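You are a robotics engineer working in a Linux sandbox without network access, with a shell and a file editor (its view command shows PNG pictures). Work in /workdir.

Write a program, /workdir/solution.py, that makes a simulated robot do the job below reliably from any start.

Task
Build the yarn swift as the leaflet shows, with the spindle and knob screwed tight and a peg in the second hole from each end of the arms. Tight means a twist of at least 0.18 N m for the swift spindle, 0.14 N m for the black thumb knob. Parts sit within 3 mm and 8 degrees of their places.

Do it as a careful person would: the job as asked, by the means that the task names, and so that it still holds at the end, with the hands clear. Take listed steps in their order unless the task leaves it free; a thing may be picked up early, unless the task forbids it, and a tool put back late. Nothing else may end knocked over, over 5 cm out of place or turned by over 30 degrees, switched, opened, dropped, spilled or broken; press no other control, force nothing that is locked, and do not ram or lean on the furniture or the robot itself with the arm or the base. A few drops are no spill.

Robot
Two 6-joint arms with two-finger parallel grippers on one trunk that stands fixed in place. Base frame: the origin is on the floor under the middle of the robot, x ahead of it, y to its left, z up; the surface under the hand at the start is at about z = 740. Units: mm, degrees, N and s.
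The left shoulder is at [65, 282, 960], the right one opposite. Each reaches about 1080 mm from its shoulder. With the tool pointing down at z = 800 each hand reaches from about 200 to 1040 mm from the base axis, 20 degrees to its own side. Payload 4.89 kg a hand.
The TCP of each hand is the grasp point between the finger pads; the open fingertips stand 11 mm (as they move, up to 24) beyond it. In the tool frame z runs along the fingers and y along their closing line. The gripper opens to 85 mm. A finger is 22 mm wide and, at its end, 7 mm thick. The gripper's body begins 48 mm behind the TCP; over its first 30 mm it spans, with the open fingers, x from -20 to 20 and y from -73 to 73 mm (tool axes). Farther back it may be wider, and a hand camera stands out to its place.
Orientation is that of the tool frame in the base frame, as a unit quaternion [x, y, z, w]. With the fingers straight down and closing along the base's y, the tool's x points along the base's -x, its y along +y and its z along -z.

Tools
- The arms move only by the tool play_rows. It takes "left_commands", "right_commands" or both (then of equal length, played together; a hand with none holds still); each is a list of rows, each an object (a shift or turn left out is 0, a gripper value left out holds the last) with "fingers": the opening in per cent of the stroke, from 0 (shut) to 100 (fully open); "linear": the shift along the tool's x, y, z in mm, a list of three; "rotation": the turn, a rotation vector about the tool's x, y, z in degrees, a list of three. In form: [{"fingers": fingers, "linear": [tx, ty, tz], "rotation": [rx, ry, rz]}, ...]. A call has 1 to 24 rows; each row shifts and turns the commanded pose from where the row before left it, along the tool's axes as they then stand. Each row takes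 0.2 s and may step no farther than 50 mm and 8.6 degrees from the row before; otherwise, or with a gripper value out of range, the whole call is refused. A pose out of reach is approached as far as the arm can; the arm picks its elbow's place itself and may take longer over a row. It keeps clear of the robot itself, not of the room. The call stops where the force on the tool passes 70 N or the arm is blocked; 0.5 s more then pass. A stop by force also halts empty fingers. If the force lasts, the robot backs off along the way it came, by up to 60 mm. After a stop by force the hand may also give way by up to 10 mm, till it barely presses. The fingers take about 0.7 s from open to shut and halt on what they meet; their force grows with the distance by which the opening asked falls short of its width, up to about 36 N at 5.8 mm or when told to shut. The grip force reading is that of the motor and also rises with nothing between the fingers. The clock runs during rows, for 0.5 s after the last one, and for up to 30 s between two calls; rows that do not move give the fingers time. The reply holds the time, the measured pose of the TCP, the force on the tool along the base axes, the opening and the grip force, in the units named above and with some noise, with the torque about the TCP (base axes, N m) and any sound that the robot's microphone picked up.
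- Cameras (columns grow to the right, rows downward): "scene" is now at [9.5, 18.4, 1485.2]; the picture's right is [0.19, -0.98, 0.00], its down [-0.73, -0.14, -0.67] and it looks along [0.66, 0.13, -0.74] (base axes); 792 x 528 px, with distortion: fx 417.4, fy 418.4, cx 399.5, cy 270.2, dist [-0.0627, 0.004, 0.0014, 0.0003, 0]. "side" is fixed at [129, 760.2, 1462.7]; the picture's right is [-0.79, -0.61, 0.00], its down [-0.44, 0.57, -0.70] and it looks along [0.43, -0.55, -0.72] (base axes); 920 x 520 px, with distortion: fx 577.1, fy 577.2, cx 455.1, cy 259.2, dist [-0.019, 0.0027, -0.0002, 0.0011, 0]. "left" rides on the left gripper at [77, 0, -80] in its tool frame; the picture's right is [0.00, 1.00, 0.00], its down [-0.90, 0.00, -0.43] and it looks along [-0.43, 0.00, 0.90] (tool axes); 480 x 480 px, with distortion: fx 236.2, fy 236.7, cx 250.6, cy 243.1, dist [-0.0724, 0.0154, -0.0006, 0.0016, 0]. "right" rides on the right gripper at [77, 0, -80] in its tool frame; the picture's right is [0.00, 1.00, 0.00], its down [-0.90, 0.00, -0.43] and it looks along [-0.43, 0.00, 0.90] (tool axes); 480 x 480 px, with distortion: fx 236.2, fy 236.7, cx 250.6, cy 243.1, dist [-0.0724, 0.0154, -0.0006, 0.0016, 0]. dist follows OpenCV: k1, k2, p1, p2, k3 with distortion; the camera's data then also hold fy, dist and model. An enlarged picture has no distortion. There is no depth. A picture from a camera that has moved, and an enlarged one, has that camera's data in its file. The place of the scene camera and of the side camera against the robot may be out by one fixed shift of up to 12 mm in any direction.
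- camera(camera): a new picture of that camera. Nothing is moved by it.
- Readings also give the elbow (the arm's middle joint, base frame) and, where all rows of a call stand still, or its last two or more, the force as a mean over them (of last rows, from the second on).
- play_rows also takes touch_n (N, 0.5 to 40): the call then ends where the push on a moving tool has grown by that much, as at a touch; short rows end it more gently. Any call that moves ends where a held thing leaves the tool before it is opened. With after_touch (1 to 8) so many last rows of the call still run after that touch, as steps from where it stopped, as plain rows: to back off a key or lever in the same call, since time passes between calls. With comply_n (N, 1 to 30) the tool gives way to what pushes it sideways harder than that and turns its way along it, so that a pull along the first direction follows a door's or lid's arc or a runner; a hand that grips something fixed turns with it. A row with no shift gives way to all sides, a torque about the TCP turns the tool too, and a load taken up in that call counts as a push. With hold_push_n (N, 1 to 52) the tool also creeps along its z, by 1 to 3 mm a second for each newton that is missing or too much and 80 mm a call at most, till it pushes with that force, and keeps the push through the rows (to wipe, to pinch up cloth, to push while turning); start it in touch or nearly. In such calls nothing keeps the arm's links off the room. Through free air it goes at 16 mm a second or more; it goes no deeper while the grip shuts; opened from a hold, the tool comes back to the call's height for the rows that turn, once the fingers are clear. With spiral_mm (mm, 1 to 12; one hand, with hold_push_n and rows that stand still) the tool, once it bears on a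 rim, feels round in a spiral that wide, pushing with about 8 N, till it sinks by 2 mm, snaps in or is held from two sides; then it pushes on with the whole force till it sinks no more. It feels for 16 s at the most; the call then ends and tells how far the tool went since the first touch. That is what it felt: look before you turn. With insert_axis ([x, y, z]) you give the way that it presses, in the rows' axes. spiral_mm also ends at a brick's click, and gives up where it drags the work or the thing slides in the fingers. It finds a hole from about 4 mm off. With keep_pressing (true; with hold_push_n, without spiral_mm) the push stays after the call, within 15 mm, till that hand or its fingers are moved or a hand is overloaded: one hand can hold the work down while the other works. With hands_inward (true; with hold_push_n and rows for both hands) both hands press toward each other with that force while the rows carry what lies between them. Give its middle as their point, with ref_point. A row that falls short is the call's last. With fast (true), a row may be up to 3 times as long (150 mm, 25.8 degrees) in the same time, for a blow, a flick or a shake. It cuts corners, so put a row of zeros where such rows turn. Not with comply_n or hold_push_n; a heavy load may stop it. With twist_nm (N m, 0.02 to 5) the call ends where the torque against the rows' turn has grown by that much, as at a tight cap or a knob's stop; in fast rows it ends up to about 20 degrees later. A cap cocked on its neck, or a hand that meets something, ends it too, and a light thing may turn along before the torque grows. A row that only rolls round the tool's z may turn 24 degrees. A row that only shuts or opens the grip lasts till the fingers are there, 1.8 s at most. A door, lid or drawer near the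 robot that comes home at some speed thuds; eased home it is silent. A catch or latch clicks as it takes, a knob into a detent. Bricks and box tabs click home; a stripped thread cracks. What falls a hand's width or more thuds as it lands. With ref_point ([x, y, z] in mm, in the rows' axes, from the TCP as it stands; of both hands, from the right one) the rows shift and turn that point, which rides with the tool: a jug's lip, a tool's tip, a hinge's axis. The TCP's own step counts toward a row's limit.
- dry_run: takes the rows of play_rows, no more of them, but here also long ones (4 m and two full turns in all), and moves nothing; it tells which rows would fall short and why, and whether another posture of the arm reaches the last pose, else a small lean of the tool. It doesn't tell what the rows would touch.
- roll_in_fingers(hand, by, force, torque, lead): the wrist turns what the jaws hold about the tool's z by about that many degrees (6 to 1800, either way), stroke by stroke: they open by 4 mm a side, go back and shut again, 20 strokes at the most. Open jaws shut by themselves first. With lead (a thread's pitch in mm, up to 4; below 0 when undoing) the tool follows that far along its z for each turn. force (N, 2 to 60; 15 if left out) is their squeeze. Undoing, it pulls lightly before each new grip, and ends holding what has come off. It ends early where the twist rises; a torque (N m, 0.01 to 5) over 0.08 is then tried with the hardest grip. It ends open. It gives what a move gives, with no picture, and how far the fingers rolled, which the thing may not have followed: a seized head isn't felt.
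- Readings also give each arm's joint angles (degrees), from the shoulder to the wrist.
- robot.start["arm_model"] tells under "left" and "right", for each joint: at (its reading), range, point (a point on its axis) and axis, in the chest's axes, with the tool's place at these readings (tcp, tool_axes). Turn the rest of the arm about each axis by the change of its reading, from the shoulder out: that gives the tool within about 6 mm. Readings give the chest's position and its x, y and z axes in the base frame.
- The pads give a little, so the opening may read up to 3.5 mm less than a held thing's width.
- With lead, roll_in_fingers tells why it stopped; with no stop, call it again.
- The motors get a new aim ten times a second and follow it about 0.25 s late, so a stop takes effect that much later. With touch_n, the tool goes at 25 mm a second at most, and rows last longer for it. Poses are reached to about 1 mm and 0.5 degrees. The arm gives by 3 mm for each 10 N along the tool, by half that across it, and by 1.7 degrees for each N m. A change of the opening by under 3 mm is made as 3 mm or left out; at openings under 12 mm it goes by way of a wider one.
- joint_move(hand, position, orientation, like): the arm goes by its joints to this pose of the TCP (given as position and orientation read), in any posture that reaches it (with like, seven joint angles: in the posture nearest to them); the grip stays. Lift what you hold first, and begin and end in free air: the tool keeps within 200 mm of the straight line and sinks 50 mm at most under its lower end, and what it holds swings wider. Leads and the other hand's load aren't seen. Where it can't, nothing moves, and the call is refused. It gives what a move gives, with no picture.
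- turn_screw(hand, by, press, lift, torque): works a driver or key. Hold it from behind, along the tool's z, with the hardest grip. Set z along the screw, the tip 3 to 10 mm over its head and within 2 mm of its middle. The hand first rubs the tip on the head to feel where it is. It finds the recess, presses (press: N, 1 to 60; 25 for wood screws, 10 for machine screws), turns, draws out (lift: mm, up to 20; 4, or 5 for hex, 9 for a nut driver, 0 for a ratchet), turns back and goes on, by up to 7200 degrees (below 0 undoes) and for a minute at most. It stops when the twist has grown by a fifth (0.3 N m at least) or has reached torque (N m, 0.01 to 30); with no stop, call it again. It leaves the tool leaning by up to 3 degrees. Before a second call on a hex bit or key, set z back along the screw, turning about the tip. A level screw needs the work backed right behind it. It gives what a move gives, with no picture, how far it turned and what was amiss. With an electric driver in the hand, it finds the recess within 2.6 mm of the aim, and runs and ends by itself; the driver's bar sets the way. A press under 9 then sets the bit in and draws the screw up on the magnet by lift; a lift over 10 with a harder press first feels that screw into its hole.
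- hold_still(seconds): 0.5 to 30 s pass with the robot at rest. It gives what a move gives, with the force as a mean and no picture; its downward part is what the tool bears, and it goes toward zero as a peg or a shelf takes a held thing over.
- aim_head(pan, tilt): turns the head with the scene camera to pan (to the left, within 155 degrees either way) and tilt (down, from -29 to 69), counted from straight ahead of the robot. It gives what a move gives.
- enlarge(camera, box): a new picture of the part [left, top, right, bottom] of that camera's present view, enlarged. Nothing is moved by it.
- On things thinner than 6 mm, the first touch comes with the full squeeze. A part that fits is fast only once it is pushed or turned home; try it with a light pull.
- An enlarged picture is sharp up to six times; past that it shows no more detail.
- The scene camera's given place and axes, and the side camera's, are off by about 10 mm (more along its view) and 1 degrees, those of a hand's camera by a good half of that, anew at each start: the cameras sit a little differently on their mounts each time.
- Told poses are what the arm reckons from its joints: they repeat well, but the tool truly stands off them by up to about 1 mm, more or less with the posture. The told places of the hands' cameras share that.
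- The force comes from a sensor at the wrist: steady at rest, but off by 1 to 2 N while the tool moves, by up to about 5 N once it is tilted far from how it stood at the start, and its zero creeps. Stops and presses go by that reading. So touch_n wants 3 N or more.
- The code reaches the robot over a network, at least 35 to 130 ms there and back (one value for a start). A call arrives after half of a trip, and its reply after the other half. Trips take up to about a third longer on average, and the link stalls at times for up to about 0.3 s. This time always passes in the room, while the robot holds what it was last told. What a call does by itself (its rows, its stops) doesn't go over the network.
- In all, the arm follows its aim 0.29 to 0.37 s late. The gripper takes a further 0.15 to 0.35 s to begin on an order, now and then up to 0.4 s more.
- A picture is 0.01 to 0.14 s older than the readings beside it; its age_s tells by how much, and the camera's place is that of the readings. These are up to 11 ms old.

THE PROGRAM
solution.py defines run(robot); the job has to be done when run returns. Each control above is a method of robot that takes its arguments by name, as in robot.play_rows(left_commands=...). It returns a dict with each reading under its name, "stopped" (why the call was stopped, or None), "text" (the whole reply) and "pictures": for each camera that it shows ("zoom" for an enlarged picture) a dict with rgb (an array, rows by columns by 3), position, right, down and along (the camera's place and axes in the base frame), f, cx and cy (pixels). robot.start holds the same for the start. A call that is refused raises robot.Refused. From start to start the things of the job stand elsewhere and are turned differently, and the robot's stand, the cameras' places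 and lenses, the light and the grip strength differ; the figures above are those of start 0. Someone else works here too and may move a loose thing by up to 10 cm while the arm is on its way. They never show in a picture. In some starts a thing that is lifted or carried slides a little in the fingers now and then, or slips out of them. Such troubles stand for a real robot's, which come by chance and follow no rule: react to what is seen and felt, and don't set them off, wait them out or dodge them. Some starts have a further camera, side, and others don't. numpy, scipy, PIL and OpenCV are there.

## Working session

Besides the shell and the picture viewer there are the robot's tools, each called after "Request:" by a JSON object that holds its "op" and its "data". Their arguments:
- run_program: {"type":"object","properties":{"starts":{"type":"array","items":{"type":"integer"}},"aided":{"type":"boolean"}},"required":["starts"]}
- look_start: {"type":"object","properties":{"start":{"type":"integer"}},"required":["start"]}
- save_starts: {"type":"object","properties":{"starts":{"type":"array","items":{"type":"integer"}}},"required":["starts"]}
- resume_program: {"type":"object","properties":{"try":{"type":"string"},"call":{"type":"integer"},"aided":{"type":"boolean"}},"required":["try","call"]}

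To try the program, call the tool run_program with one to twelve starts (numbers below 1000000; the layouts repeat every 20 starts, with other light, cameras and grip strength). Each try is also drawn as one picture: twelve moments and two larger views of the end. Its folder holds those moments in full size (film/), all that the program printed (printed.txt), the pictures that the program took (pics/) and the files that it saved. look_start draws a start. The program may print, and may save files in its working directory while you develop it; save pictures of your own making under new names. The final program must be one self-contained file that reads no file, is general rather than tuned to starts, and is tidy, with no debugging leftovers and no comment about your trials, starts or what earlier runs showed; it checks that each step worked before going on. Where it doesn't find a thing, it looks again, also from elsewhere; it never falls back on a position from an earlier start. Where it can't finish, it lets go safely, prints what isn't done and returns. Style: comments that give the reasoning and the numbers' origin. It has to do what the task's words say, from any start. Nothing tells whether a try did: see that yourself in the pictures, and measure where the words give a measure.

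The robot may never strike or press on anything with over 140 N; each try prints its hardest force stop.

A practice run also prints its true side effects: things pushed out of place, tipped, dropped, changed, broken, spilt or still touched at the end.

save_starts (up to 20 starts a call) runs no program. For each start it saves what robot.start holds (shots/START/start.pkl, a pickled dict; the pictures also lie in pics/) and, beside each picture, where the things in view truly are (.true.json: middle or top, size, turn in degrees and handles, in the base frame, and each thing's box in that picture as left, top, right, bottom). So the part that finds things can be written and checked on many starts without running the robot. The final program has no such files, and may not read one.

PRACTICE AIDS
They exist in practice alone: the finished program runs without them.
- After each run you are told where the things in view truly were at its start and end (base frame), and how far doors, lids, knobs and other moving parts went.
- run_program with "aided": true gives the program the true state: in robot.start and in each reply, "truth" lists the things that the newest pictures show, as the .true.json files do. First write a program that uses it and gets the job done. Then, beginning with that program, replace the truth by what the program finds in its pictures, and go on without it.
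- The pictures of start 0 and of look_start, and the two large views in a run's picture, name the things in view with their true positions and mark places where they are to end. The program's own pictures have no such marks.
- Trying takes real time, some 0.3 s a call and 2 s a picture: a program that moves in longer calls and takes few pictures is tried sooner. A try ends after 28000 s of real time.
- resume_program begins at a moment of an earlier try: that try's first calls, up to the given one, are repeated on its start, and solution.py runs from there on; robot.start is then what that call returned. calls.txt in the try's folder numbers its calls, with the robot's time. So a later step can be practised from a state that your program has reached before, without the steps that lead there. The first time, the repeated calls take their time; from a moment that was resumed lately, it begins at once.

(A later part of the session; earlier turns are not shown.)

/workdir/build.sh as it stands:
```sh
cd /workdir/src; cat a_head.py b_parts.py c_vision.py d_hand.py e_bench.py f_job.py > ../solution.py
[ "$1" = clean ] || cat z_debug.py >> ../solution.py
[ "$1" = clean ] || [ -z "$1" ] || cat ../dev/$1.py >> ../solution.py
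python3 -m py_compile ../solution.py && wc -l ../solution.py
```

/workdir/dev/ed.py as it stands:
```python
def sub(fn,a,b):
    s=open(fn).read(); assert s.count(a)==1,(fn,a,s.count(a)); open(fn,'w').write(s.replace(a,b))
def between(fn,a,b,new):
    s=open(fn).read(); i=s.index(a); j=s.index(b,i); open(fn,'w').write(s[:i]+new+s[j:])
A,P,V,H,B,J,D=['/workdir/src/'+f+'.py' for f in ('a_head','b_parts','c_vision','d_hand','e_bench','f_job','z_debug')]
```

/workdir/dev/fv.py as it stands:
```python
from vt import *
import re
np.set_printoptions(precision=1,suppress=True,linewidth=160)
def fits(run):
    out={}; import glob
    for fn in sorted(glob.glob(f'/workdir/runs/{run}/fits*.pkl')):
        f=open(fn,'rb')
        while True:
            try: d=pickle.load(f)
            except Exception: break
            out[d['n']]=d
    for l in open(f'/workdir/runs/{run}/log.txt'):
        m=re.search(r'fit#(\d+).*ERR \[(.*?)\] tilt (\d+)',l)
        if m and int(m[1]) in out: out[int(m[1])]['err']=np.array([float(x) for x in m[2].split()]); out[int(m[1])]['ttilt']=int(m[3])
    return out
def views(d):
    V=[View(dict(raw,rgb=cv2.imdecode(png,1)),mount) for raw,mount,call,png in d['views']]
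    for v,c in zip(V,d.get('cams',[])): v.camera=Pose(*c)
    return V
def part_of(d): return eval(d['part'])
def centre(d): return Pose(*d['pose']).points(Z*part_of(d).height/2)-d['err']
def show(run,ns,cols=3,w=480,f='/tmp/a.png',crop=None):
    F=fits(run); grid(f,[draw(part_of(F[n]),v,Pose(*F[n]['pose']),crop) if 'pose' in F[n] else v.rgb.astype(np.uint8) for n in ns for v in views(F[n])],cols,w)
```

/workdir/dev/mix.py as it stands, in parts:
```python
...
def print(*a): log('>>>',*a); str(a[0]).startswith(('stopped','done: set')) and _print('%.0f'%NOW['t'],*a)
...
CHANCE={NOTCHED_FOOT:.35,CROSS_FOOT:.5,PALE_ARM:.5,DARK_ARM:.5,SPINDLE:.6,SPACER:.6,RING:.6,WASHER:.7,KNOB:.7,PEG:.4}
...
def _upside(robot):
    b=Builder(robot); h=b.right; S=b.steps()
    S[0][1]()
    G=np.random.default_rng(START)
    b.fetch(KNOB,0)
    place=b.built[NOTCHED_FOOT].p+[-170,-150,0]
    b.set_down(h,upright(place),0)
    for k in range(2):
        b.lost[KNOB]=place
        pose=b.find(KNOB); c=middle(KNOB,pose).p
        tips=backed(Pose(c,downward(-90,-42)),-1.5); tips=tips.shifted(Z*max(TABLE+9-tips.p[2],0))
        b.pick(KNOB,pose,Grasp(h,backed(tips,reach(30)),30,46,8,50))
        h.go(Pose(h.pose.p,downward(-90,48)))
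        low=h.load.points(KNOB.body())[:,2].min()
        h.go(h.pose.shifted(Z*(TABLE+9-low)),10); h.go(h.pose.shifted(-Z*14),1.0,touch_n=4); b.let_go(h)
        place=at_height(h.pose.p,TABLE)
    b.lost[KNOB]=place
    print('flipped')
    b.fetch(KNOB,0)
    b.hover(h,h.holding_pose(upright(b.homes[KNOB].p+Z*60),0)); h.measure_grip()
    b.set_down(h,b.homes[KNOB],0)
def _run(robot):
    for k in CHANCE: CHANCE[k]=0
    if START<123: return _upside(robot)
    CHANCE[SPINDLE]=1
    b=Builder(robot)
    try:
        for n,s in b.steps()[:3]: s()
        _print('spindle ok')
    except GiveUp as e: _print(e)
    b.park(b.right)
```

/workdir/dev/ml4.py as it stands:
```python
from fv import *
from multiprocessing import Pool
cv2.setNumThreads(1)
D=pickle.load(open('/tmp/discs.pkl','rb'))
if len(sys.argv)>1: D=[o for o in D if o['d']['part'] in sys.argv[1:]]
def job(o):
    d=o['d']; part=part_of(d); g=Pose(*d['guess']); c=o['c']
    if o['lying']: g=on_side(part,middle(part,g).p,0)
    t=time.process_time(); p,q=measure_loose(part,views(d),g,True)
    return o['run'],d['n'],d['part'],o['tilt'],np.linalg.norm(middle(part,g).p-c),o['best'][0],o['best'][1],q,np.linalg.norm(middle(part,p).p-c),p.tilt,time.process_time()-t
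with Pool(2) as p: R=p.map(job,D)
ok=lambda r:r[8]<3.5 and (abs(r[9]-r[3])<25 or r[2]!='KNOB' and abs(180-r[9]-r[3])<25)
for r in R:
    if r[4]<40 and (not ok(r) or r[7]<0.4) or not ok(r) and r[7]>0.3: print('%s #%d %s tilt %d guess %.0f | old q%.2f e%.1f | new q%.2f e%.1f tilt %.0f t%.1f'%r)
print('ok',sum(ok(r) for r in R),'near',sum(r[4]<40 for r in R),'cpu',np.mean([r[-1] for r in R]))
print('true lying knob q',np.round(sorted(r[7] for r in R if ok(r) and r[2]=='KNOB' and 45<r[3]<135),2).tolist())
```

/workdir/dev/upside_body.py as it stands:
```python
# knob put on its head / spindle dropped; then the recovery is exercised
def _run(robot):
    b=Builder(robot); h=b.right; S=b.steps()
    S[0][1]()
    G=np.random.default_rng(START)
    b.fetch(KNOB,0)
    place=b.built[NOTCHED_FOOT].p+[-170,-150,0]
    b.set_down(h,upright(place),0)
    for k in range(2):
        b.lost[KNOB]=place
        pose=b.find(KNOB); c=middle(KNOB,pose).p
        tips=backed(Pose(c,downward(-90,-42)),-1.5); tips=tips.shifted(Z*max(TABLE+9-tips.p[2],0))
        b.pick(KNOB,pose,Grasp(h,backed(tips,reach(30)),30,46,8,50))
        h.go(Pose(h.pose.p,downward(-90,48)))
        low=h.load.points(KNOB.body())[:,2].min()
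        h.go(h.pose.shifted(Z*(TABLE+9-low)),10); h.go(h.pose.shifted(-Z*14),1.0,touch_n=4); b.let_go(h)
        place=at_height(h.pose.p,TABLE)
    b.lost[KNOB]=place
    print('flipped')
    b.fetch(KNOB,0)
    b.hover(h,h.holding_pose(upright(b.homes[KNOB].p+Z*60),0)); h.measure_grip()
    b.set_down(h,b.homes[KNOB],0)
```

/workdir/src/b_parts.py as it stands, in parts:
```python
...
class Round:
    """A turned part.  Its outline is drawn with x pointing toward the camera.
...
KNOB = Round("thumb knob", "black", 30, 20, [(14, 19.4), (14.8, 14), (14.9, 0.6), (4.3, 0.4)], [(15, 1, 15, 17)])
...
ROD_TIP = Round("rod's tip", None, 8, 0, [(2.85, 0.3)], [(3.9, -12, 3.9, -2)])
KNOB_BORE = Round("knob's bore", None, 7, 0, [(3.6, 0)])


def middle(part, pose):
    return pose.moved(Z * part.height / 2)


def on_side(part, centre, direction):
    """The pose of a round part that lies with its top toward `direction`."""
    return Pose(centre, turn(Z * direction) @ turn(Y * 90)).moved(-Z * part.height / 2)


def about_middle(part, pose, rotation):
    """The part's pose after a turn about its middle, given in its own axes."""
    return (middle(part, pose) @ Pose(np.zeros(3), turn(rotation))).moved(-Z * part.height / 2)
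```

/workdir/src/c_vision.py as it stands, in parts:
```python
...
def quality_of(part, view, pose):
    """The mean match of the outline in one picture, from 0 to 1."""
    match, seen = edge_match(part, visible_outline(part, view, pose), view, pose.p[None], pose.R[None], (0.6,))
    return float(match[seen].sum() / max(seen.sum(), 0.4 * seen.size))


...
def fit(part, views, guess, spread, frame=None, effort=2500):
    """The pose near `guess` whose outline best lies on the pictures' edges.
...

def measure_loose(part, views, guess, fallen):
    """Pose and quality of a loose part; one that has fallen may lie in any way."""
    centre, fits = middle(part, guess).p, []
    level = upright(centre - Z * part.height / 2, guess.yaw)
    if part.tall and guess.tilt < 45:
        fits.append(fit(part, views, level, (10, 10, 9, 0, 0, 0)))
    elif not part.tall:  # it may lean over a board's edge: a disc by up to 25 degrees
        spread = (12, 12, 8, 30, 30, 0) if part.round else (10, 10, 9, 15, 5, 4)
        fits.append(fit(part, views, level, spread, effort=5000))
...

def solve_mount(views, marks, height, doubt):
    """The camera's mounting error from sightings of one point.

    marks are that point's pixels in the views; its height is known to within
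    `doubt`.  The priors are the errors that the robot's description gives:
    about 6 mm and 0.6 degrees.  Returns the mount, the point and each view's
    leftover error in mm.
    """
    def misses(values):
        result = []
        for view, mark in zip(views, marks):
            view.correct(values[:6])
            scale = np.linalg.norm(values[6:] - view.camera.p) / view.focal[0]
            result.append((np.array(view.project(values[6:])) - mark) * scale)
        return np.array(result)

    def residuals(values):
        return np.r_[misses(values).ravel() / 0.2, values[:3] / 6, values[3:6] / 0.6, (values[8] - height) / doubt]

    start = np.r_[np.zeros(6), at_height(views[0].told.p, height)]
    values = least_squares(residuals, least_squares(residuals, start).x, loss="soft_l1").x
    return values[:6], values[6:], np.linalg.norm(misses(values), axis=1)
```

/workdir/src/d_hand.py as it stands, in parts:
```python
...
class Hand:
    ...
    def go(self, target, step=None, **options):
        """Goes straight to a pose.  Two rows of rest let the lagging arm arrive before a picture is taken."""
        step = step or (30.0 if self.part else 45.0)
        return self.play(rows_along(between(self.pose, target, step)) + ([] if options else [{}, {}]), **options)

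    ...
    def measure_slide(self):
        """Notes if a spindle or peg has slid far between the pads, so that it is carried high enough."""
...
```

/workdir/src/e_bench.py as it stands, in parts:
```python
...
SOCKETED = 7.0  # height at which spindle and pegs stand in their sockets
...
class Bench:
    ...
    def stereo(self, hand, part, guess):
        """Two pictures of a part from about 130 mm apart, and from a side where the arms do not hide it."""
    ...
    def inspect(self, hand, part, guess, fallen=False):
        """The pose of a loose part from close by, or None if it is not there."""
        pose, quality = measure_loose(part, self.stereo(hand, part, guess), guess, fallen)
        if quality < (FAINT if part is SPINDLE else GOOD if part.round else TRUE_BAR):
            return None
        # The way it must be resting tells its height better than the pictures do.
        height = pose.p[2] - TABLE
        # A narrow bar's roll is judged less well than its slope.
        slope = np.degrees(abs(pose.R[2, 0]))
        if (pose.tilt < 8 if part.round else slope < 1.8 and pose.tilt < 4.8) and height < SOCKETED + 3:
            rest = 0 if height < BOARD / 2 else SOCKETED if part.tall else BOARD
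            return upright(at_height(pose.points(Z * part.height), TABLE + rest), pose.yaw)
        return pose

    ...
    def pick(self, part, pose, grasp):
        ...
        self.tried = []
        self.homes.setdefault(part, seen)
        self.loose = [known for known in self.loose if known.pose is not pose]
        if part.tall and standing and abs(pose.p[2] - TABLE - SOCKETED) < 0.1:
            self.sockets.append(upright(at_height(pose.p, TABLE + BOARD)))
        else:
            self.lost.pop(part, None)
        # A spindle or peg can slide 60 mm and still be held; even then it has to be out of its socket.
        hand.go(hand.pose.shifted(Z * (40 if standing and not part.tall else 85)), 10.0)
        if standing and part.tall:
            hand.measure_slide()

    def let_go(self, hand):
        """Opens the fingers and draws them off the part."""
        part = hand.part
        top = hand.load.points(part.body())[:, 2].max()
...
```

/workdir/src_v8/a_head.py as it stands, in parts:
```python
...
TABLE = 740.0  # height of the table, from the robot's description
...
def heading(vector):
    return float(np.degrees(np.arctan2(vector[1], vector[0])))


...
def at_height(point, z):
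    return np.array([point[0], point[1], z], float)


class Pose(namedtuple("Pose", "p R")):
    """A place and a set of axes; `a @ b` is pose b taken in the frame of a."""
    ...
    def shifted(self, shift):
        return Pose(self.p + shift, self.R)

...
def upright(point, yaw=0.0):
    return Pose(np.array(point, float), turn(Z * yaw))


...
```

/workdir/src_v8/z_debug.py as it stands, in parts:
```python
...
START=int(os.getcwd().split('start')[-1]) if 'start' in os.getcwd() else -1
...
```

View /tmp/a.png

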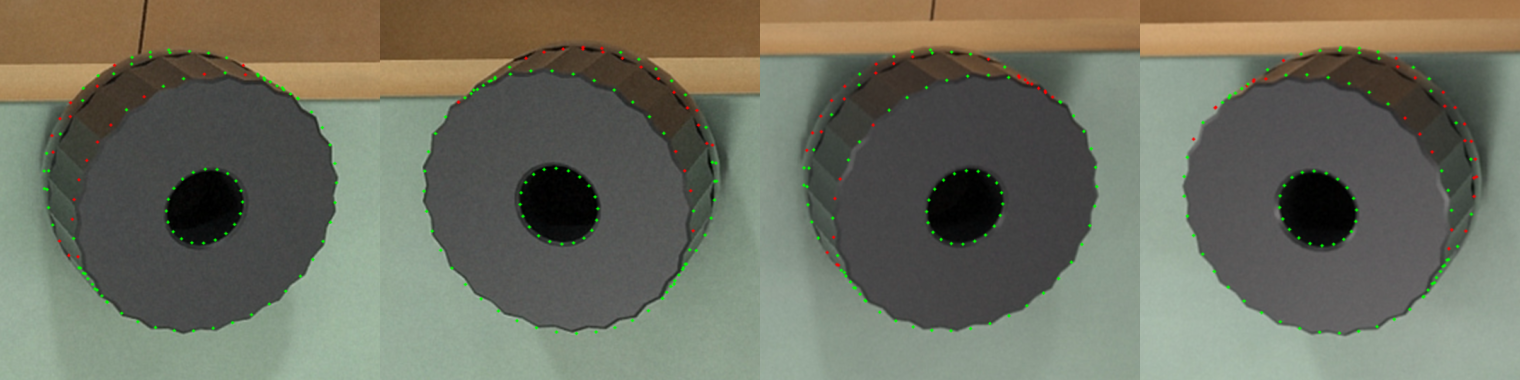

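```bash
cd /workdir/dev && cat > e5.py <<'E'
from ed import *
between(V,'def measure_loose(','def solve_mount(','''def best_of(fits):
    return max(fits, key=lambda pair: pair[1])


# Each of the next three gives the pose and quality of a loose part.  One that
# has fallen may lie in any way; otherwise it at most leans over a board's edge.

def measure_bar(part, views, guess, fallen):
    level = upright(middle(part, guess).p - Z * part.height / 2, guess.yaw)
    fits = [fit(part, views, level, (10, 10, 9, 15, 5, 4), effort=5000)]
    if not fallen:
        return fits[0]
    fits += [fit(part, views, about_middle(part, guess, X * roll), (14, 16, 23, 20, 10, 4), middle(part, guess), 15000)
             for roll in (0, 25, -25, 180, 90, 65, 115)]
    pose, quality = best_of(fits)
    # Its notch and the depth of its middle hole tell which face is up.
    return max((pose, about_middle(part, pose, X * 180)),
               key=lambda way: sum(quality_of(part, view, way) for view in views)), quality


def measure_tall(part, views, guess, fallen):
    if guess.tilt > 45:
        ways = [on_side(part, middle(part, guess).p, heading(guess.axis) + back) for back in (0, 180, 0, 180)]
        return best_of(fit(part.bare, views, way, (16, 12, 16, 10, 24, 0), middle(part, way), 8000) for way in ways)
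    straight = fit(part, views, guess, (10, 10, 9, 0, 0, 0))
    # A knock can leave it jammed askew in its socket.
    askew = fit(part, views, straight[0], (5, 5, 8, 20, 20, 0), effort=8000)
    return askew if askew[1] > straight[1] + 0.12 else straight


def measure_disc(part, views, guess, fallen):
    centre, lean = middle(part, guess).p, (12, 12, 8, 30, 30, 0)
    # What was sighted may be its shadow, so the ground round about is searched too.
    ground = upright(at_height(centre, TABLE + 3))
    starts = [upright(centre - Z * part.height / 2), fit(part, views, ground, (24, 24, 6, 0, 0, 0), effort=6000)[0]]
    fits = [fit(part, views, start, lean, effort=5000) for start in starts]
    if not fallen:
        return best_of(fits)
    if guess.tilt < 45:  # on top of something
        fits += [fit(part, views, guess, (16, 18, 22, 35, 35, 0), middle(part, guess), 15000) for _ in range(2)]
    if part is KNOB:  # on its head
        fits += [fit(part, views, about_middle(part, start, X * 180), spread, effort=6000)
                 for start, spread in ((best_of(fits)[0], lean), (ground, (24, 24, 6, 0, 0, 0)))]
    ways = [on_side(part, ground.p + Z * part.width / 2, angle) for angle in range(0, 360, 30)]
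    lying = [fit(part.bare, views, way, (5, 26, 26, 18, 0, 0), middle(part, way), 8000) for way in ways]
    lying += [fit(part.bare, views, way, (5, 3, 3, 10, 20, 0), middle(part, way), 4000)
              for way, _ in sorted(lying, key=lambda pair: -pair[1])[:3]]
    pose, quality = best_of(fits + lying)
    # Only the knob has a right way up.
    return about_middle(part, pose, X * 180) if pose.tilt > 90 and part is not KNOB else pose, quality


''')
sub(P,'''KNOB_BORE = Round("knob's bore", None, 7, 0, [(3.6, 0)])
''','')
sub(B,'''        pose, quality = measure_loose(part, self.stereo(hand, part, guess), guess, fallen)
''','''        measure = measure_tall if part.tall else measure_disc if part.round else measure_bar
        pose, quality = measure(part, self.stereo(hand, part, guess), guess, fallen)
''')
sub(B,'''        if (pose.tilt < 8 if part.round else slope < 1.8 and pose.tilt < 4.8) and height < SOCKETED + 3:
''','''        flat = pose.tilt < (2 if part.tall else 8) if part.round else slope < 1.8 and pose.tilt < 4.8
        if flat and height < SOCKETED + 3:
''')
sub(B,'''        hand.go(hand.pose.shifted(Z * (40 if standing and not part.tall else 85)), 10.0)
        if standing and part.tall:
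            hand.measure_slide()
''','''        if standing and part.tall:
            hand.go(hand.pose.shifted(seen.axis * 85), 10.0)
            hand.measure_slide()
        else:
            hand.go(hand.pose.shifted(Z * (40 if standing else 85)), 10.0)
''')
E
python3 e5.py; sed -i 's/measure_loose(part,views(d),g,True)/measure_disc(part,views(d),g,True)/' ml4.py
cat > kn3.py <<'E'
from fv import *
for run,n in (('053_start120',64),('053_start122',64),('053_start120',18),('053_start121',23)):
    F=fits(run); d=F[n]; V=views(d); c=centre(d); g=Pose(*F[n-1 if n==64 else n]['guess'])
    p,q=measure_disc(KNOB,V,g,True); print(run,n,'%.2f'%q,middle(KNOB,p).p-c,p.tilt)
import glob
for run in ('051_start80','051_start82','051_start88'):
    for n,d in fits(run).items():
        if d['who']=='measure_loose' and d['part'] in('PEG','SPINDLE'):
            part=part_of(d); V=views(d); s=fit(part,V,Pose(*d['guess']),(10,10,9,0,0,0)); a=fit(part,V,s[0],(5,5,8,20,20,0),effort=8000); print(d['part'],'%.2f %.2f tilt %.1f'%(s[1],a[1],a[0].tilt),end='; ')
E
python3 kn3.py
```

```text
053_start120 64 0.69 [-0.6 -1.1  0.8] 179.7422994827563
053_start122 64 0.65 [ 0.6  0.6 -1.8] 178.68771741186254
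053_start120 18 0.61 [-0.9 -0.8  0.2] 0.6031468092437988
053_start121 23 0.67 [-0.1  0.2  0.2] 0.3704620710187733
SPINDLE 0.52 0.53 tilt 0.1; PEG 0.89 0.89 tilt 0.1; PEG 0.90 0.90 tilt 0.1; PEG 0.89 0.89 tilt 0.1; PEG 0.90 0.90 tilt 0.0; SPINDLE 0.54 0.54 tilt 0.1; PEG 0.84 0.86 tilt 0.4; PEG 0.86 0.87 tilt 0.3; PEG 0.87 0.88 tilt 0.2; PEG 0.90 0.91 tilt 0.1; SPINDLE 0.60 0.60 tilt 0.2; PEG 0.90 0.90 tilt 0.1; PEG 0.91 0.90 tilt 0.1; PEG 0.90 0.91 tilt 0.1; PEG 0.76 0.80 tilt 0.2; 
```

```bash
cd /workdir && sed -i 's/p+\[-170,-150,0\]/p+[-120,0,0]+Y*(-60 if b.built[NOTCHED_FOOT].yaw<0 else 60)/' dev/upside_body.py && (cat dev/drop.py; sed 's/def _run/def _upside/' dev/upside_body.py; cat <<'E'
_whole=_run
def _run(robot):
    if START>141: return _whole(robot)
    for k in CHANCE: CHANCE[k]=0
    return _upside(robot)
E
) > dev/mix.py; sh build.sh mix; rm -rf src_v8; cp -r src src_v8
```

```text
2342 ../solution.py
```

Request:
{"op": "run_program", "data": {"starts": [140,141,142,143,145,148,149,150,152,154,157,159], "aided": true}}

```text
start 140: the program crashed; ended at 225 s after 136 calls; force stops 0; side effects: none; picture: runs/054_start140/film.png
truly, at the start (base frame, mm): notched swift foot middle [701.0, 131.0, 752.0], turned 49.0 degrees; swift cross foot middle [693.0, 348.0, 758.0], turned -2.0 degrees; wooden spacer middle [540.0, -159.0, 757.0], turned -29.0 degrees; nylon bearing ring middle [613.0, -129.0, 750.0], turned -13.0 degrees; brass washer middle [552.0, -313.0, 748.0], turned -84.0 degrees; pale swift arm middle [663.0, 550.0, 755.0], turned -25.0 degrees; dark swift arm middle [693.0, 401.0, 755.0], turned 179.0 degrees; yarn peg middle [803.0, -98.0, 800.0], turned -86.0 degrees; yarn peg middle [807.0, -173.0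, 800.0], turned -86.0 degrees; yarn peg middle [812.0, -248.0, 800.0], turned -86.0 degrees; yarn peg middle [732.0, -253.0, 800.0], turned -86.0 degrees; swift spindle middle [723.0, -103.0, 801.0], turned -86.0 degrees; black thumb knob middle [541.0, -257.0, 756.0], turned 25.0 degrees; parts board middle [692.0, -180.0, 754.0], turned -86.0 degrees; parts board middle [695.0, 428.0, 743.0], turned -92.0 degrees; leaflet middle [1001.0, 183.0, 873.0], turned -88.0 degrees
truly, at the end (base frame, mm): notched swift foot middle [650.0, 122.0, 752.0], turned 45.0 degrees; swift cross foot middle [693.0, 348.0, 758.0], turned -2.0 degrees; wooden spacer middle [540.0, -159.0, 757.0], turned -29.0 degrees; nylon bearing ring middle [613.0, -129.0, 750.0], turned -13.0 degrees; brass washer middle [552.0, -313.0, 748.0], turned -84.0 degrees; pale swift arm middle [663.0, 550.0, 755.0], turned -25.0 degrees; dark swift arm middle [693.0, 401.0, 755.0], turned 179.0 degrees; yarn peg middle [803.0, -98.0, 800.0], turned -86.0 degrees; yarn peg middle [807.0, -173.0, 800.0], turned -86.0 degrees; yarn peg middle [812.0, -248.0, 800.0], turned -86.0 degrees; yarn peg middle [732.0, -253.0, 800.0], turned -86.0 degrees; swift spindle middle [723.0, -103.0, 801.0], turned -86.0 degrees; black thumb knob middle [531.0, 183.0, 750.0], turned 25.0 degrees; parts board middle [695.0, 428.0, 743.0], turned -92.0 degrees; parts board middle [692.0, -180.0, 754.0], turned -86.0 degrees
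Traceback (most recent call last):
  File "solution.py", line 2281, in run
    try: _run(Counted(robot))
         ~~~~^^^^^^^^^^^^^^^^
  File "solution.py", line 2342, in _run
    return _upside(robot)
  File "solution.py", line 2328, in _upside
    b.pick(KNOB,pose,Grasp(h,backed(tips,reach(30)),30,46,8,50))
    ~~~~~~^^^^^^^^^^^^^^^^^^^^^^^^^^^^^^^^^^^^^^^^^^^^^^^^^^^^^^
  File "solution.py", line 1335, in pick
    hand.settle(backed(tool, grasp.lift))
    ~~~~~~~~~~~^^^^^^^^^^^^^^^^^^^^^^^^^^
  File "solution.py", line 752, in settle
    raise Trouble(f"the {self.side} arm cannot reach its pose")
<run_path>.Trouble: the right arm cannot reach its pose

start 141: the program ran to its end; ended at 471 s after 245 calls; force stops 0; side effects: none; picture: runs/054_start141/film.png
truly, at the start (base frame, mm): notched swift foot middle [605.0, 14.0, 752.0], turned 178.0 degrees; swift cross foot middle [600.0, 310.0, 757.0], turned 174.0 degrees; wooden spacer middle [548.0, -101.0, 757.0], turned -37.0 degrees; nylon bearing ring middle [432.0, -114.0, 750.0], turned -121.0 degrees; brass washer middle [519.0, -264.0, 750.0], turned 104.0 degrees; pale swift arm middle [603.0, 517.0, 755.0], turned -2.0 degrees; dark swift arm middle [600.0, 437.0, 755.0], turned -2.0 degrees; yarn peg middle [710.0, -124.0, 800.0], turned -89.0 degrees; yarn peg middle [710.0, -199.0, 800.0], turned -89.0 degrees; yarn peg middle [711.0, -274.0, 800.0], turned -89.0 degrees; yarn peg middle [631.0, -275.0, 800.0], turned -89.0 degrees; swift spindle middle [630.0, -125.0, 801.0], turned -89.0 degrees; black thumb knob middle [439.0, -289.0, 756.0], turned 107.0 degrees; parts board middle [595.0, -201.0, 754.0], turned -89.0 degrees; leaflet middle [929.0, 280.0,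 873.0], turned -97.0 degrees; parts board middle [600.0, 437.0, 743.0], turned -92.0 degrees
truly, at the end (base frame, mm): notched swift foot middle [554.0, 102.0, 752.0], turned 135.0 degrees; swift cross foot middle [600.0, 310.0, 757.0], turned 174.0 degrees; wooden spacer middle [548.0, -101.0, 757.0], turned -37.0 degrees; nylon bearing ring middle [432.0, -114.0, 750.0], turned -121.0 degrees; brass washer middle [519.0, -264.0, 750.0], turned 104.0 degrees; pale swift arm middle [603.0, 517.0, 755.0], turned -2.0 degrees; dark swift arm middle [600.0, 437.0, 755.0], turned -2.0 degrees; yarn peg middle [710.0, -124.0, 800.0], turned -89.0 degrees; yarn peg middle [710.0, -199.0, 800.0], turned -89.0 degrees; yarn peg middle [711.0, -274.0, 800.0], turned -89.0 degrees; yarn peg middle [631.0, -275.0, 800.0], turned -89.0 degrees; swift spindle middle [630.0, -125.0, 801.0], turned -89.0 degrees; black thumb knob middle [432.0, -289.0, 755.0], turned 64.0 degrees; parts board middle [595.0, -201.0, 754.0], turned -89.0 degrees; parts board middle [600.0, 437.0, 743.0], turned -92.0 degrees

start 142: the program ran to its end; ended at 1717 s after 887 calls; force stops 0; side effects: none; picture: runs/054_start142/film.png
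truly, at the start (base frame, mm): notched swift foot middle [676.0, 159.0, 752.0], turned -84.0 degrees; swift cross foot middle [616.0, 430.0, 758.0], turned -8.0 degrees; wooden spacer middle [613.0, -92.0, 757.0], turned -7.0 degrees; nylon bearing ring middle [498.0, -193.0, 750.0], turned -27.0 degrees; brass washer middle [499.0, -87.0, 750.0], turned -78.0 degrees; pale swift arm middle [638.0, 588.0, 755.0], turned -8.0 degrees; dark swift arm middle [627.0, 509.0, 755.0], turned -8.0 degrees; yarn peg middle [746.0, -54.0, 800.0], turned -83.0 degrees; yarn peg middle [756.0, -128.0, 800.0], turned -83.0 degrees; yarn peg middle [765.0, -202.0, 800.0], turned -83.0 degrees; yarn peg middle [685.0, -212.0, 800.0], turned -83.0 degrees; swift spindle middle [667.0, -63.0, 801.0], turned -83.0 degrees; black thumb knob middle [520.0, -285.0, 754.0], turned -168.0 degrees; parts board middle [627.0, 509.0, 743.0], turned -98.0 degrees; parts board middle [641.0, -142.0, 754.0], turned -83.0 degrees; leaflet middle [969.0, 258.0, 873.0], turned -80.0 degrees
truly, at the end (base frame, mm): notched swift foot middle [602.0, 170.0, 752.0], turned -49.0 degrees; swift cross foot middle [602.0, 170.0, 752.0], turned -138.0 degrees; wooden spacer middle [602.0, 170.0, 791.0], turned -7.0 degrees; nylon bearing ring middle [602.0, 170.0, 806.0], turned -27.0 degrees; brass washer middle [602.0, 170.0, 833.0], turned 12.0 degrees; pale swift arm middle [602.0, 170.0, 820.0], turned -48.0 degrees; dark swift arm middle [602.0, 170.0, 820.0], turned 42.0 degrees; yarn peg middle [746.0, -54.0, 800.0], turned -83.0 degrees; yarn peg middle [756.0, -128.0, 800.0], turned -83.0 degrees; yarn peg middle [765.0, -202.0, 800.0], turned -83.0 degrees; yarn peg middle [685.0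, -212.0, 800.0], turned -83.0 degrees; swift spindle middle [602.0, 170.0, 796.0], turned 113.0 degrees; black thumb knob middle [181.0, -43.0, 56.0], turned 71.0 degrees; parts board middle [627.0, 509.0, 743.0], turned -98.0 degrees
1707 stopped, because the thumb knob is nowhere to be seen

start 143: the program ran to its end; ended at 4164 s after 1922 calls; force stops 0; side effects: swift knob on the floor; picture: runs/054_start143/film.png
truly, at the start (base frame, mm): notched swift foot middle [565.0, 173.0, 752.0], turned -32.0 degrees; swift cross foot middle [531.0, 414.0, 758.0], turned 3.0 degrees; wooden spacer middle [510.0, -174.0, 757.0], turned 109.0 degrees; nylon bearing ring middle [382.0, -31.0, 750.0], turned -104.0 degrees; brass washer middle [399.0, -213.0, 750.0], turned -159.0 degrees; pale swift arm middle [524.0, 574.0, 755.0], turned 3.0 degrees; dark swift arm middle [527.0, 494.0, 755.0], turned 3.0 degrees; yarn peg middle [653.0, -40.0, 800.0], turned -86.0 degrees; yarn peg middle [658.0, -115.0, 800.0], turned -86.0 degrees; yarn peg middle [664.0, -190.0, 800.0], turned -86.0 degrees; yarn peg middle [585.0, -196.0, 800.0], turned -86.0 degrees; swift spindle middle [573.0, -46.0, 801.0], turned -86.0 degrees; black thumb knob middle [433.0, -292.0, 750.0], turned -13.0 degrees; leaflet middle [869.0, 239.0, 873.0], turned -89.0 degrees; parts board middle [544.0, -124.0, 754.0], turned -86.0 degrees; parts board middle [527.0, 494.0, 743.0], turned -87.0 degrees
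truly, at the end (base frame, mm): notched swift foot middle [501.0, 183.0, 752.0], turned -49.0 degrees; swift cross foot middle [501.0, 183.0, 752.0], turned 42.0 degrees; wooden spacer middle [501.0, 183.0, 791.0], turned 103.0 degrees; nylon bearing ring middle [501.0, 183.0, 806.0], turned -100.0 degrees; brass washer middle [500.0, 183.0, 833.0], turned 160.0 degrees; pale swift arm middle [500.0, 183.0, 820.0], turned -38.0 degrees; dark swift arm middle [500.0, 183.0, 820.0], turned 52.0 degrees; yarn peg middle [653.0, -40.0, 800.0], turned -86.0 degrees; yarn peg middle [658.0, -115.0, 800.0], turned -86.0 degrees; yarn peg middle [664.0, -190.0, 800.0], turned -86.0 degrees; yarn peg middle [585.0, -196.0, 800.0], turned -86.0 degrees; swift spindle middle [501.0, 183.0, 796.0], turned 130.0 degrees; black thumb knob middle [844.0, -646.0, 15.0], turned -41.0 degrees; parts board middle [527.0, 494.0, 743.0], turned -87.0 degrees
4155 stopped, because the thumb knob is nowhere to be seen

start 145: the program ran to its end; ended at 2431 s after 1462 calls; force stops 0; side effects: swift peg3 on the floor; picture: runs/054_start145/film.png
truly, at the start (base frame, mm): notched swift foot middle [617.0, 134.0, 752.0], turned 81.0 degrees; swift cross foot middle [595.0, 360.0, 758.0], turned 0.0 degrees; wooden spacer middle [532.0, -150.0, 757.0], turned 73.0 degrees; nylon bearing ring middle [460.0, -70.0, 750.0], turned -19.0 degrees; brass washer middle [689.0, -334.0, 744.0], turned 40.0 degrees; pale swift arm middle [595.0, 520.0, 755.0], turned 0.0 degrees; dark swift arm middle [595.0, 440.0, 755.0], turned 0.0 degrees; yarn peg middle [704.0, -96.0, 800.0], turned -85.0 degrees; yarn peg middle [710.0, -171.0, 800.0], turned -85.0 degrees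; yarn peg middle [716.0, -246.0, 800.0], turned -85.0 degrees; yarn peg middle [636.0, -252.0, 800.0], turned -85.0 degrees; swift spindle middle [624.0, -103.0, 801.0], turned -85.0 degrees; black thumb knob middle [484.0, -275.0, 756.0], turned 170.0 degrees; parts board middle [595.0, 440.0, 743.0], turned -90.0 degrees; parts board middle [595.0, -180.0, 754.0], turned -85.0 degrees; leaflet middle [911.0, 191.0, 873.0], turned -91.0 degrees
truly, at the end (base frame, mm): notched swift foot middle [531.0, 188.0, 752.0], turned 38.0 degrees; swift cross foot middle [531.0, 188.0, 752.0], turned -51.0 degrees; wooden spacer middle [531.0, 187.0, 791.0], turned 64.0 degrees; nylon bearing ring middle [532.0, 187.0, 806.0], turned 117.0 degrees; brass washer middle [531.0, 188.0, 833.0], turned -154.0 degrees; pale swift arm middle [531.0, 188.0, 820.0], turned 41.0 degrees; dark swift arm middle [531.0, 188.0, 820.0], turned -49.0 degrees; yarn peg middle [628.0, 271.0, 866.0], turned 97.0 degrees; yarn peg middle [434.0, 104.0, 866.0], turned -101.0 degrees; yarn peg middle [447.0, 285.0, 866.0], turned 14.0 degrees; yarn peg middle [289.0, 192.0, 9.0], turned -32.0 degrees; swift spindle middle [531.0, 188.0, 796.0], turned 72.0 degrees; black thumb knob middle [531.0, 188.0, 849.0], turned -75.0 degrees; parts board middle [595.0, 440.0, 743.0], turned -90.0 degrees; parts board middle [595.0, -180.0, 754.0], turned -85.0 degrees
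2419 stopped, because the peg is nowhere to be seen

start 148: the program ran to its end; ended at 2175 s after 1253 calls; force stops 0; side effects: none; picture: runs/054_start148/film.png
truly, at the start (base frame, mm): notched swift foot middle [649.0, 153.0, 752.0], turned -145.0 degrees; swift cross foot middle [645.0, 310.0, 758.0], turned 0.0 degrees; wooden spacer middle [576.0, -382.0, 754.0], turned 105.0 degrees; nylon bearing ring middle [489.0, -224.0, 750.0], turned 44.0 degrees; brass washer middle [561.0, -257.0, 750.0], turned -13.0 degrees; pale swift arm middle [621.0, 524.0, 754.0], turned -14.0 degrees; dark swift arm middle [645.0, 390.0, 755.0], turned 0.0 degrees; yarn peg middle [752.0, -168.0, 800.0], turned -89.0 degrees; yarn peg middle [753.0, -243.0, 800.0], turned -89.0 degrees; yarn peg middle [754.0, -318.0, 800.0], turned -89.0 degrees; yarn peg middle [674.0, -320.0, 800.0], turned -89.0 degrees; swift spindle middle [672.0, -170.0, 801.0], turned -89.0 degrees; black thumb knob middle [518.0, -318.0, 756.0], turned -25.0 degrees; parts board middle [645.0, 390.0, 743.0], turned -90.0 degrees; parts board middle [638.0, -245.0, 754.0], turned -89.0 degrees; leaflet middle [958.0, 215.0, 873.0], turned -89.0 degrees
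truly, at the end (base frame, mm): notched swift foot middle [603.0, 49.0, 752.0], turned -144.0 degrees; swift cross foot middle [603.0, 49.0, 752.0], turned -54.0 degrees; wooden spacer middle [603.0, 50.0, 791.0], turned -149.0 degrees; nylon bearing ring middle [602.0, 49.0, 806.0], turned 49.0 degrees; brass washer middle [602.0, 50.0, 833.0], turned -91.0 degrees; pale swift arm middle [602.0, 49.0, 820.0], turned 35.0 degrees; dark swift arm middle [602.0, 49.0, 820.0], turned -54.0 degrees; yarn peg middle [707.0, 124.0, 866.0], turned -89.0 degrees; yarn peg middle [527.0, 154.0, 866.0], turned -88.0 degrees; yarn peg middle [677.0, -55.0, 866.0], turned -89.0 degrees; yarn peg middle [497.0, -24.0, 866.0], turned -74.0 degrees; swift spindle middle [603.0, 49.0, 796.0], turned 82.0 degrees; black thumb knob middle [603.0, 49.0, 849.0], turned 84.0 degrees; parts board middle [645.0, 390.0, 743.0], turned -90.0 degrees; parts board middle [638.0, -245.0, 754.0], turned -89.0 degrees
2163 done: set the four pegs

start 149: the program ran to its end; ended at 1495 s after 965 calls; force stops 0; side effects: none; picture: runs/054_start149/film.png
truly, at the start (base frame, mm): notched swift foot middle [647.0, 196.0, 752.0], turned -107.0 degrees; swift cross foot middle [642.0, 417.0, 758.0], turned -4.0 degrees; wooden spacer middle [537.0, -114.0, 757.0], turned -158.0 degrees; nylon bearing ring middle [678.0, -29.0, 748.0], turned 80.0 degrees; brass washer middle [479.0, -21.0, 744.0], turned -116.0 degrees; pale swift arm middle [655.0, 577.0, 755.0], turned -4.0 degrees; dark swift arm middle [649.0, 497.0, 755.0], turned -4.0 degrees; yarn peg middle [763.0, -86.0, 800.0], turned -91.0 degrees; yarn peg middle [762.0, -161.0, 800.0], turned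 -91.0 degrees; yarn peg middle [761.0, -236.0, 800.0], turned -91.0 degrees; yarn peg middle [681.0, -235.0, 800.0], turned -91.0 degrees; swift spindle middle [683.0, -85.0, 801.0], turned -91.0 degrees; black thumb knob middle [482.0, -245.0, 755.0], turned 145.0 degrees; parts board middle [647.0, -159.0, 754.0], turned -91.0 degrees; parts board middle [649.0, 497.0, 743.0], turned -94.0 degrees; leaflet middle [965.0, 318.0, 873.0], turned -93.0 degrees
truly, at the end (base frame, mm): notched swift foot middle [600.0, 168.0, 752.0], turned -137.0 degrees; swift cross foot middle [601.0, 168.0, 752.0], turned -46.0 degrees; wooden spacer middle [600.0, 168.0, 791.0], turned -162.0 degrees; nylon bearing ring middle [600.0, 169.0, 806.0], turned 36.0 degrees; brass washer middle [600.0, 168.0, 833.0], turned -69.0 degrees; pale swift arm middle [600.0, 169.0, 820.0], turned 41.0 degrees; dark swift arm middle [600.0, 168.0, 820.0], turned -49.0 degrees; yarn peg middle [697.0, 253.0, 866.0], turned -45.0 degrees; yarn peg middle [516.0, 265.0, 866.0], turned -91.0 degrees; yarn peg middle [503.0, 85.0, 866.0], turned 45.0 degrees; yarn peg middle [685.0, 72.0, 866.0], turned -92.0 degrees; swift spindle middle [600.0, 168.0, 796.0], turned 24.0 degrees; black thumb knob middle [600.0, 168.0, 849.0], turned -32.0 degrees; parts board middle [649.0, 497.0, 743.0], turned -94.0 degrees
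1484 done: set the four pegs

start 150: the program ran to its end; ended at 1970 s after 1160 calls; force stops 0; side effects: none; picture: runs/054_start150/film.png
truly, at the start (base frame, mm): notched swift foot middle [779.0, -112.0, 752.0], turned 23.0 degrees; swift cross foot middle [773.0, 190.0, 756.0], turned 5.0 degrees; wooden spacer middle [704.0, -251.0, 757.0], turned -139.0 degrees; nylon bearing ring middle [707.0, -320.0, 750.0], turned 77.0 degrees; brass washer middle [650.0, -477.0, 748.0], turned 163.0 degrees; pale swift arm middle [720.0, 391.0, 755.0], turned 6.0 degrees; dark swift arm middle [729.0, 312.0, 755.0], turned 6.0 degrees; yarn peg middle [860.0, -275.0, 800.0], turned -90.0 degrees; yarn peg middle [860.0, -350.0, 800.0], turned -90.0 degrees; yarn peg middle [860.0, -425.0, 800.0], turned -90.0 degrees; yarn peg middle [780.0, -425.0, 800.0], turned -90.0 degrees; swift spindle middle [780.0, -275.0, 801.0], turned -90.0 degrees; black thumb knob middle [579.0, -447.0, 754.0], turned 137.0 degrees; parts board middle [745.0, -350.0, 754.0], turned -90.0 degrees; parts board middle [729.0, 312.0, 743.0], turned -84.0 degrees
truly, at the end (base frame, mm): notched swift foot middle [703.0, -6.0, 752.0], turned 42.0 degrees; swift cross foot middle [703.0, -6.0, 752.0], turned -48.0 degrees; wooden spacer middle [703.0, -6.0, 791.0], turned 115.0 degrees; nylon bearing ring middle [703.0, -7.0, 806.0], turned 102.0 degrees; brass washer middle [703.0, -7.0, 833.0], turned -9.0 degrees; pale swift arm middle [703.0, -7.0, 820.0], turned 41.0 degrees; dark swift arm middle [703.0, -7.0, 820.0], turned -48.0 degrees; yarn peg middle [800.0, 77.0, 866.0], turned -57.0 degrees; yarn peg middle [617.0, 89.0, 866.0], turned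 -90.0 degrees; yarn peg middle [788.0, -102.0, 866.0], turned -89.0 degrees; yarn peg middle [605.0, -91.0, 866.0], turned -15.0 degrees; swift spindle middle [703.0, -6.0, 796.0], turned 129.0 degrees; black thumb knob middle [703.0, -6.0, 849.0], turned -43.0 degrees; parts board middle [745.0, -350.0, 754.0], turned -90.0 degrees; parts board middle [729.0, 312.0, 743.0], turned -84.0 degrees
1958 done: set the four pegs

start 152: the program ran to its end; ended at 2321 s after 1329 calls; force stops 0; side effects: swift peg3 on the floor; picture: runs/054_start152/film.png
truly, at the start (base frame, mm): notched swift foot middle [698.0, 4.0, 752.0], turned -156.0 degrees; swift cross foot middle [678.0, 193.0, 758.0], turned 165.0 degrees; wooden spacer middle [572.0, -407.0, 757.0], turned 160.0 degrees; nylon bearing ring middle [633.0, -297.0, 750.0], turned -95.0 degrees; brass washer middle [547.0, -460.0, 750.0], turned 81.0 degrees; pale swift arm middle [688.0, 368.0, 755.0], turned -5.0 degrees; dark swift arm middle [682.0, 288.0, 755.0], turned -5.0 degrees; yarn peg middle [810.0, -275.0, 800.0], turned -90.0 degrees; yarn peg middle [810.0, -350.0, 800.0], turned -90.0 degrees; yarn peg middle [810.0, -425.0, 800.0], turned -90.0 degrees; yarn peg middle [730.0, -425.0, 800.0], turned -90.0 degrees; swift spindle middle [730.0, -275.0, 801.0], turned -90.0 degrees; black thumb knob middle [719.0, -479.0, 753.0], turned 35.0 degrees; parts board middle [695.0, -350.0, 754.0], turned -90.0 degrees; parts board middle [682.0, 288.0, 743.0], turned -95.0 degrees
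truly, at the end (base frame, mm): notched swift foot middle [635.0, 44.0, 752.0], turned -140.0 degrees; swift cross foot middle [635.0, 44.0, 752.0], turned 131.0 degrees; wooden spacer middle [635.0, 44.0, 791.0], turned 96.0 degrees; nylon bearing ring middle [636.0, 44.0, 806.0], turned -77.0 degrees; brass washer middle [635.0, 45.0, 833.0], turned 43.0 degrees; pale swift arm middle [635.0, 44.0, 820.0], turned -138.0 degrees; dark swift arm middle [635.0, 45.0, 820.0], turned -48.0 degrees; yarn peg middle [808.0, 139.0, 748.0], turned -69.0 degrees; yarn peg middle [684.0, -302.0, 754.0], turned -1.0 degrees; yarn peg middle [606.0, -366.0, 754.0], turned -3.0 degrees; yarn peg middle [94.0, -513.0, 9.0], turned -68.0 degrees; swift spindle middle [635.0, 44.0, 796.0], turned 50.0 degrees; black thumb knob middle [635.0, 44.0, 849.0], turned -175.0 degrees; parts board middle [695.0, -350.0, 754.0], turned -90.0 degrees; parts board middle [682.0, 288.0, 743.0], turned -95.0 degrees
2308 stopped, because the peg could not be fitted

start 154: the program ran to its end; ended at 3200 s after 1848 calls; force stops 0; side effects: swift peg2 on the floor; swift peg3 on the floor; picture: runs/054_start154/film.png
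truly, at the start (base frame, mm): notched swift foot middle [563.0, 96.0, 752.0], turned -112.0 degrees; swift cross foot middle [599.0, 312.0, 758.0], turned 0.0 degrees; wooden spacer middle [476.0, -340.0, 757.0], turned -14.0 degrees; nylon bearing ring middle [554.0, -133.0, 750.0], turned 147.0 degrees; brass washer middle [423.0, -261.0, 744.0], turned 87.0 degrees; pale swift arm middle [598.0, 472.0, 755.0], turned 0.0 degrees; dark swift arm middle [598.0, 392.0, 755.0], turned 0.0 degrees; yarn peg middle [710.0, -175.0, 800.0], turned -90.0 degrees; yarn peg middle [710.0, -250.0, 800.0], turned -90.0 degrees; yarn peg middle [710.0, -325.0, 800.0], turned -90.0 degrees; yarn peg middle [630.0, -325.0, 800.0], turned -90.0 degrees; swift spindle middle [630.0, -175.0, 801.0], turned -90.0 degrees; black thumb knob middle [531.0, -343.0, 756.0], turned -82.0 degrees; leaflet middle [924.0, 175.0, 873.0], turned -82.0 degrees; parts board middle [598.0, 392.0, 743.0], turned -90.0 degrees; parts board middle [595.0, -250.0, 754.0], turned -90.0 degrees
truly, at the end (base frame, mm): notched swift foot middle [575.0, 42.0, 752.0], turned 45.0 degrees; swift cross foot middle [575.0, 42.0, 752.0], turned -44.0 degrees; wooden spacer middle [576.0, 42.0, 791.0], turned -138.0 degrees; nylon bearing ring middle [575.0, 42.0, 806.0], turned 43.0 degrees; brass washer middle [575.0, 42.0, 833.0], turned -74.0 degrees; pale swift arm middle [575.0, 42.0, 820.0], turned -139.0 degrees; dark swift arm middle [575.0, 42.0, 820.0], turned -48.0 degrees; yarn peg middle [479.0, -43.0, 866.0], turned -105.0 degrees; yarn peg middle [660.0, -54.0, 866.0], turned -93.0 degrees; yarn peg middle [615.0, -591.0, 9.0], turned -78.0 degrees; yarn peg middle [267.0, 573.0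, 9.0], turned 74.0 degrees; swift spindle middle [575.0, 42.0, 796.0], turned 46.0 degrees; black thumb knob middle [575.0, 42.0, 849.0], turned 128.0 degrees; parts board middle [598.0, 392.0, 743.0], turned -90.0 degrees; parts board middle [595.0, -250.0, 754.0], turned -90.0 degrees
3187 stopped, because the peg is nowhere to be seen

start 157: the program ran to its end; ended at 1798 s after 1089 calls; force stops 0; side effects: none; picture: runs/054_start157/film.png
truly, at the start (base frame, mm): notched swift foot middle [668.0, 5.0, 752.0], turned -11.0 degrees; swift cross foot middle [688.0, 284.0, 758.0], turned 3.0 degrees; wooden spacer middle [580.0, -236.0, 757.0], turned 90.0 degrees; nylon bearing ring middle [531.0, -143.0, 749.0], turned -13.0 degrees; brass washer middle [547.0, -300.0, 750.0], turned -59.0 degrees; pale swift arm middle [681.0, 444.0, 755.0], turned 3.0 degrees; dark swift arm middle [684.0, 364.0, 755.0], turned 3.0 degrees; yarn peg middle [810.0, -175.0, 800.0], turned -90.0 degrees; yarn peg middle [810.0, -250.0, 800.0], turned -90.0 degrees; yarn peg middle [810.0, -325.0, 800.0], turned -90.0 degrees; yarn peg middle [730.0, -325.0, 800.0], turned -90.0 degrees; swift spindle middle [730.0, -175.0, 801.0], turned -90.0 degrees; black thumb knob middle [668.0, -383.0, 753.0], turned 121.0 degrees; parts board middle [695.0, -250.0, 754.0], turned -90.0 degrees; parts board middle [684.0, 364.0, 743.0], turned -87.0 degrees
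truly, at the end (base frame, mm): notched swift foot middle [656.0, 58.0, 752.0], turned -48.0 degrees; swift cross foot middle [655.0, 58.0, 752.0], turned 42.0 degrees; wooden spacer middle [655.0, 58.0, 791.0], turned 83.0 degrees; nylon bearing ring middle [655.0, 58.0, 806.0], turned 171.0 degrees; brass washer middle [656.0, 58.0, 833.0], turned -59.0 degrees; pale swift arm middle [655.0, 58.0, 820.0], turned -48.0 degrees; dark swift arm middle [655.0, 58.0, 820.0], turned 42.0 degrees; yarn peg middle [751.0, 144.0, 866.0], turned -50.0 degrees; yarn peg middle [560.0, -27.0, 866.0], turned 113.0 degrees; yarn peg middle [742.0, -37.0, 866.0], turned -90.0 degrees; yarn peg middle [570.0, 153.0, 866.0], turned -90.0 degrees; swift spindle middle [656.0, 58.0, 796.0], turned -105.0 degrees; black thumb knob middle [656.0, 58.0, 849.0], turned 85.0 degrees; parts board middle [684.0, 364.0, 743.0], turned -87.0 degrees; parts board middle [695.0, -250.0, 754.0], turned -90.0 degrees
1786 done: set the four pegs

start 159: the program ran to its end; ended at 2547 s after 1260 calls; force stops 0; side effects: swift knob on the floor; picture: runs/054_start159/film.png
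truly, at the start (base frame, mm): notched swift foot middle [624.0, -12.0, 752.0], turned -178.0 degrees; swift cross foot middle [627.0, 363.0, 758.0], turned 0.0 degrees; wooden spacer middle [585.0, -242.0, 757.0], turned 38.0 degrees; nylon bearing ring middle [552.0, -169.0, 750.0], turned -79.0 degrees; brass washer middle [737.0, -332.0, 744.0], turned 6.0 degrees; pale swift arm middle [655.0, 561.0, 755.0], turned -4.0 degrees; dark swift arm middle [626.0, 443.0, 755.0], turned 0.0 degrees; yarn peg middle [760.0, -125.0, 800.0], turned -90.0 degrees; yarn peg middle [760.0, -200.0, 800.0], turned -90.0 degrees; yarn peg middle [760.0, -275.0, 800.0], turned -90.0 degrees; yarn peg middle [680.0, -275.0, 800.0], turned -90.0 degrees; swift spindle middle [680.0, -125.0, 801.0], turned -90.0 degrees; black thumb knob middle [479.0, -267.0, 754.0], turned 46.0 degrees; parts board middle [645.0, -200.0, 754.0], turned -90.0 degrees; parts board middle [626.0, 443.0, 743.0], turned -90.0 degrees; leaflet middle [940.0, 282.0, 873.0], turned -87.0 degrees
truly, at the end (base frame, mm): notched swift foot middle [600.0, 102.0, 752.0], turned -137.0 degrees; swift cross foot middle [600.0, 102.0, 752.0], turned -47.0 degrees; wooden spacer middle [600.0, 101.0, 791.0], turned 37.0 degrees; nylon bearing ring middle [599.0, 102.0, 806.0], turned -79.0 degrees; brass washer middle [599.0, 102.0, 833.0], turned 116.0 degrees; pale swift arm middle [599.0, 102.0, 820.0], turned 44.0 degrees; dark swift arm middle [599.0, 102.0, 820.0], turned -47.0 degrees; yarn peg middle [760.0, -125.0, 800.0], turned -90.0 degrees; yarn peg middle [760.0, -200.0, 800.0], turned -90.0 degrees; yarn peg middle [760.0, -275.0, 800.0], turned -90.0 degrees; yarn peg middle [680.0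, -275.0, 800.0], turned -90.0 degrees; swift spindle middle [600.0, 102.0, 796.0], turned -99.0 degrees; black thumb knob middle [-474.0, -1914.0, 15.0], turned 90.0 degrees; parts board middle [626.0, 443.0, 743.0], turned -90.0 degrees; parts board middle [645.0, -200.0, 754.0], turned -90.0 degrees
2536 stopped, because the thumb knob could not be fitted
```

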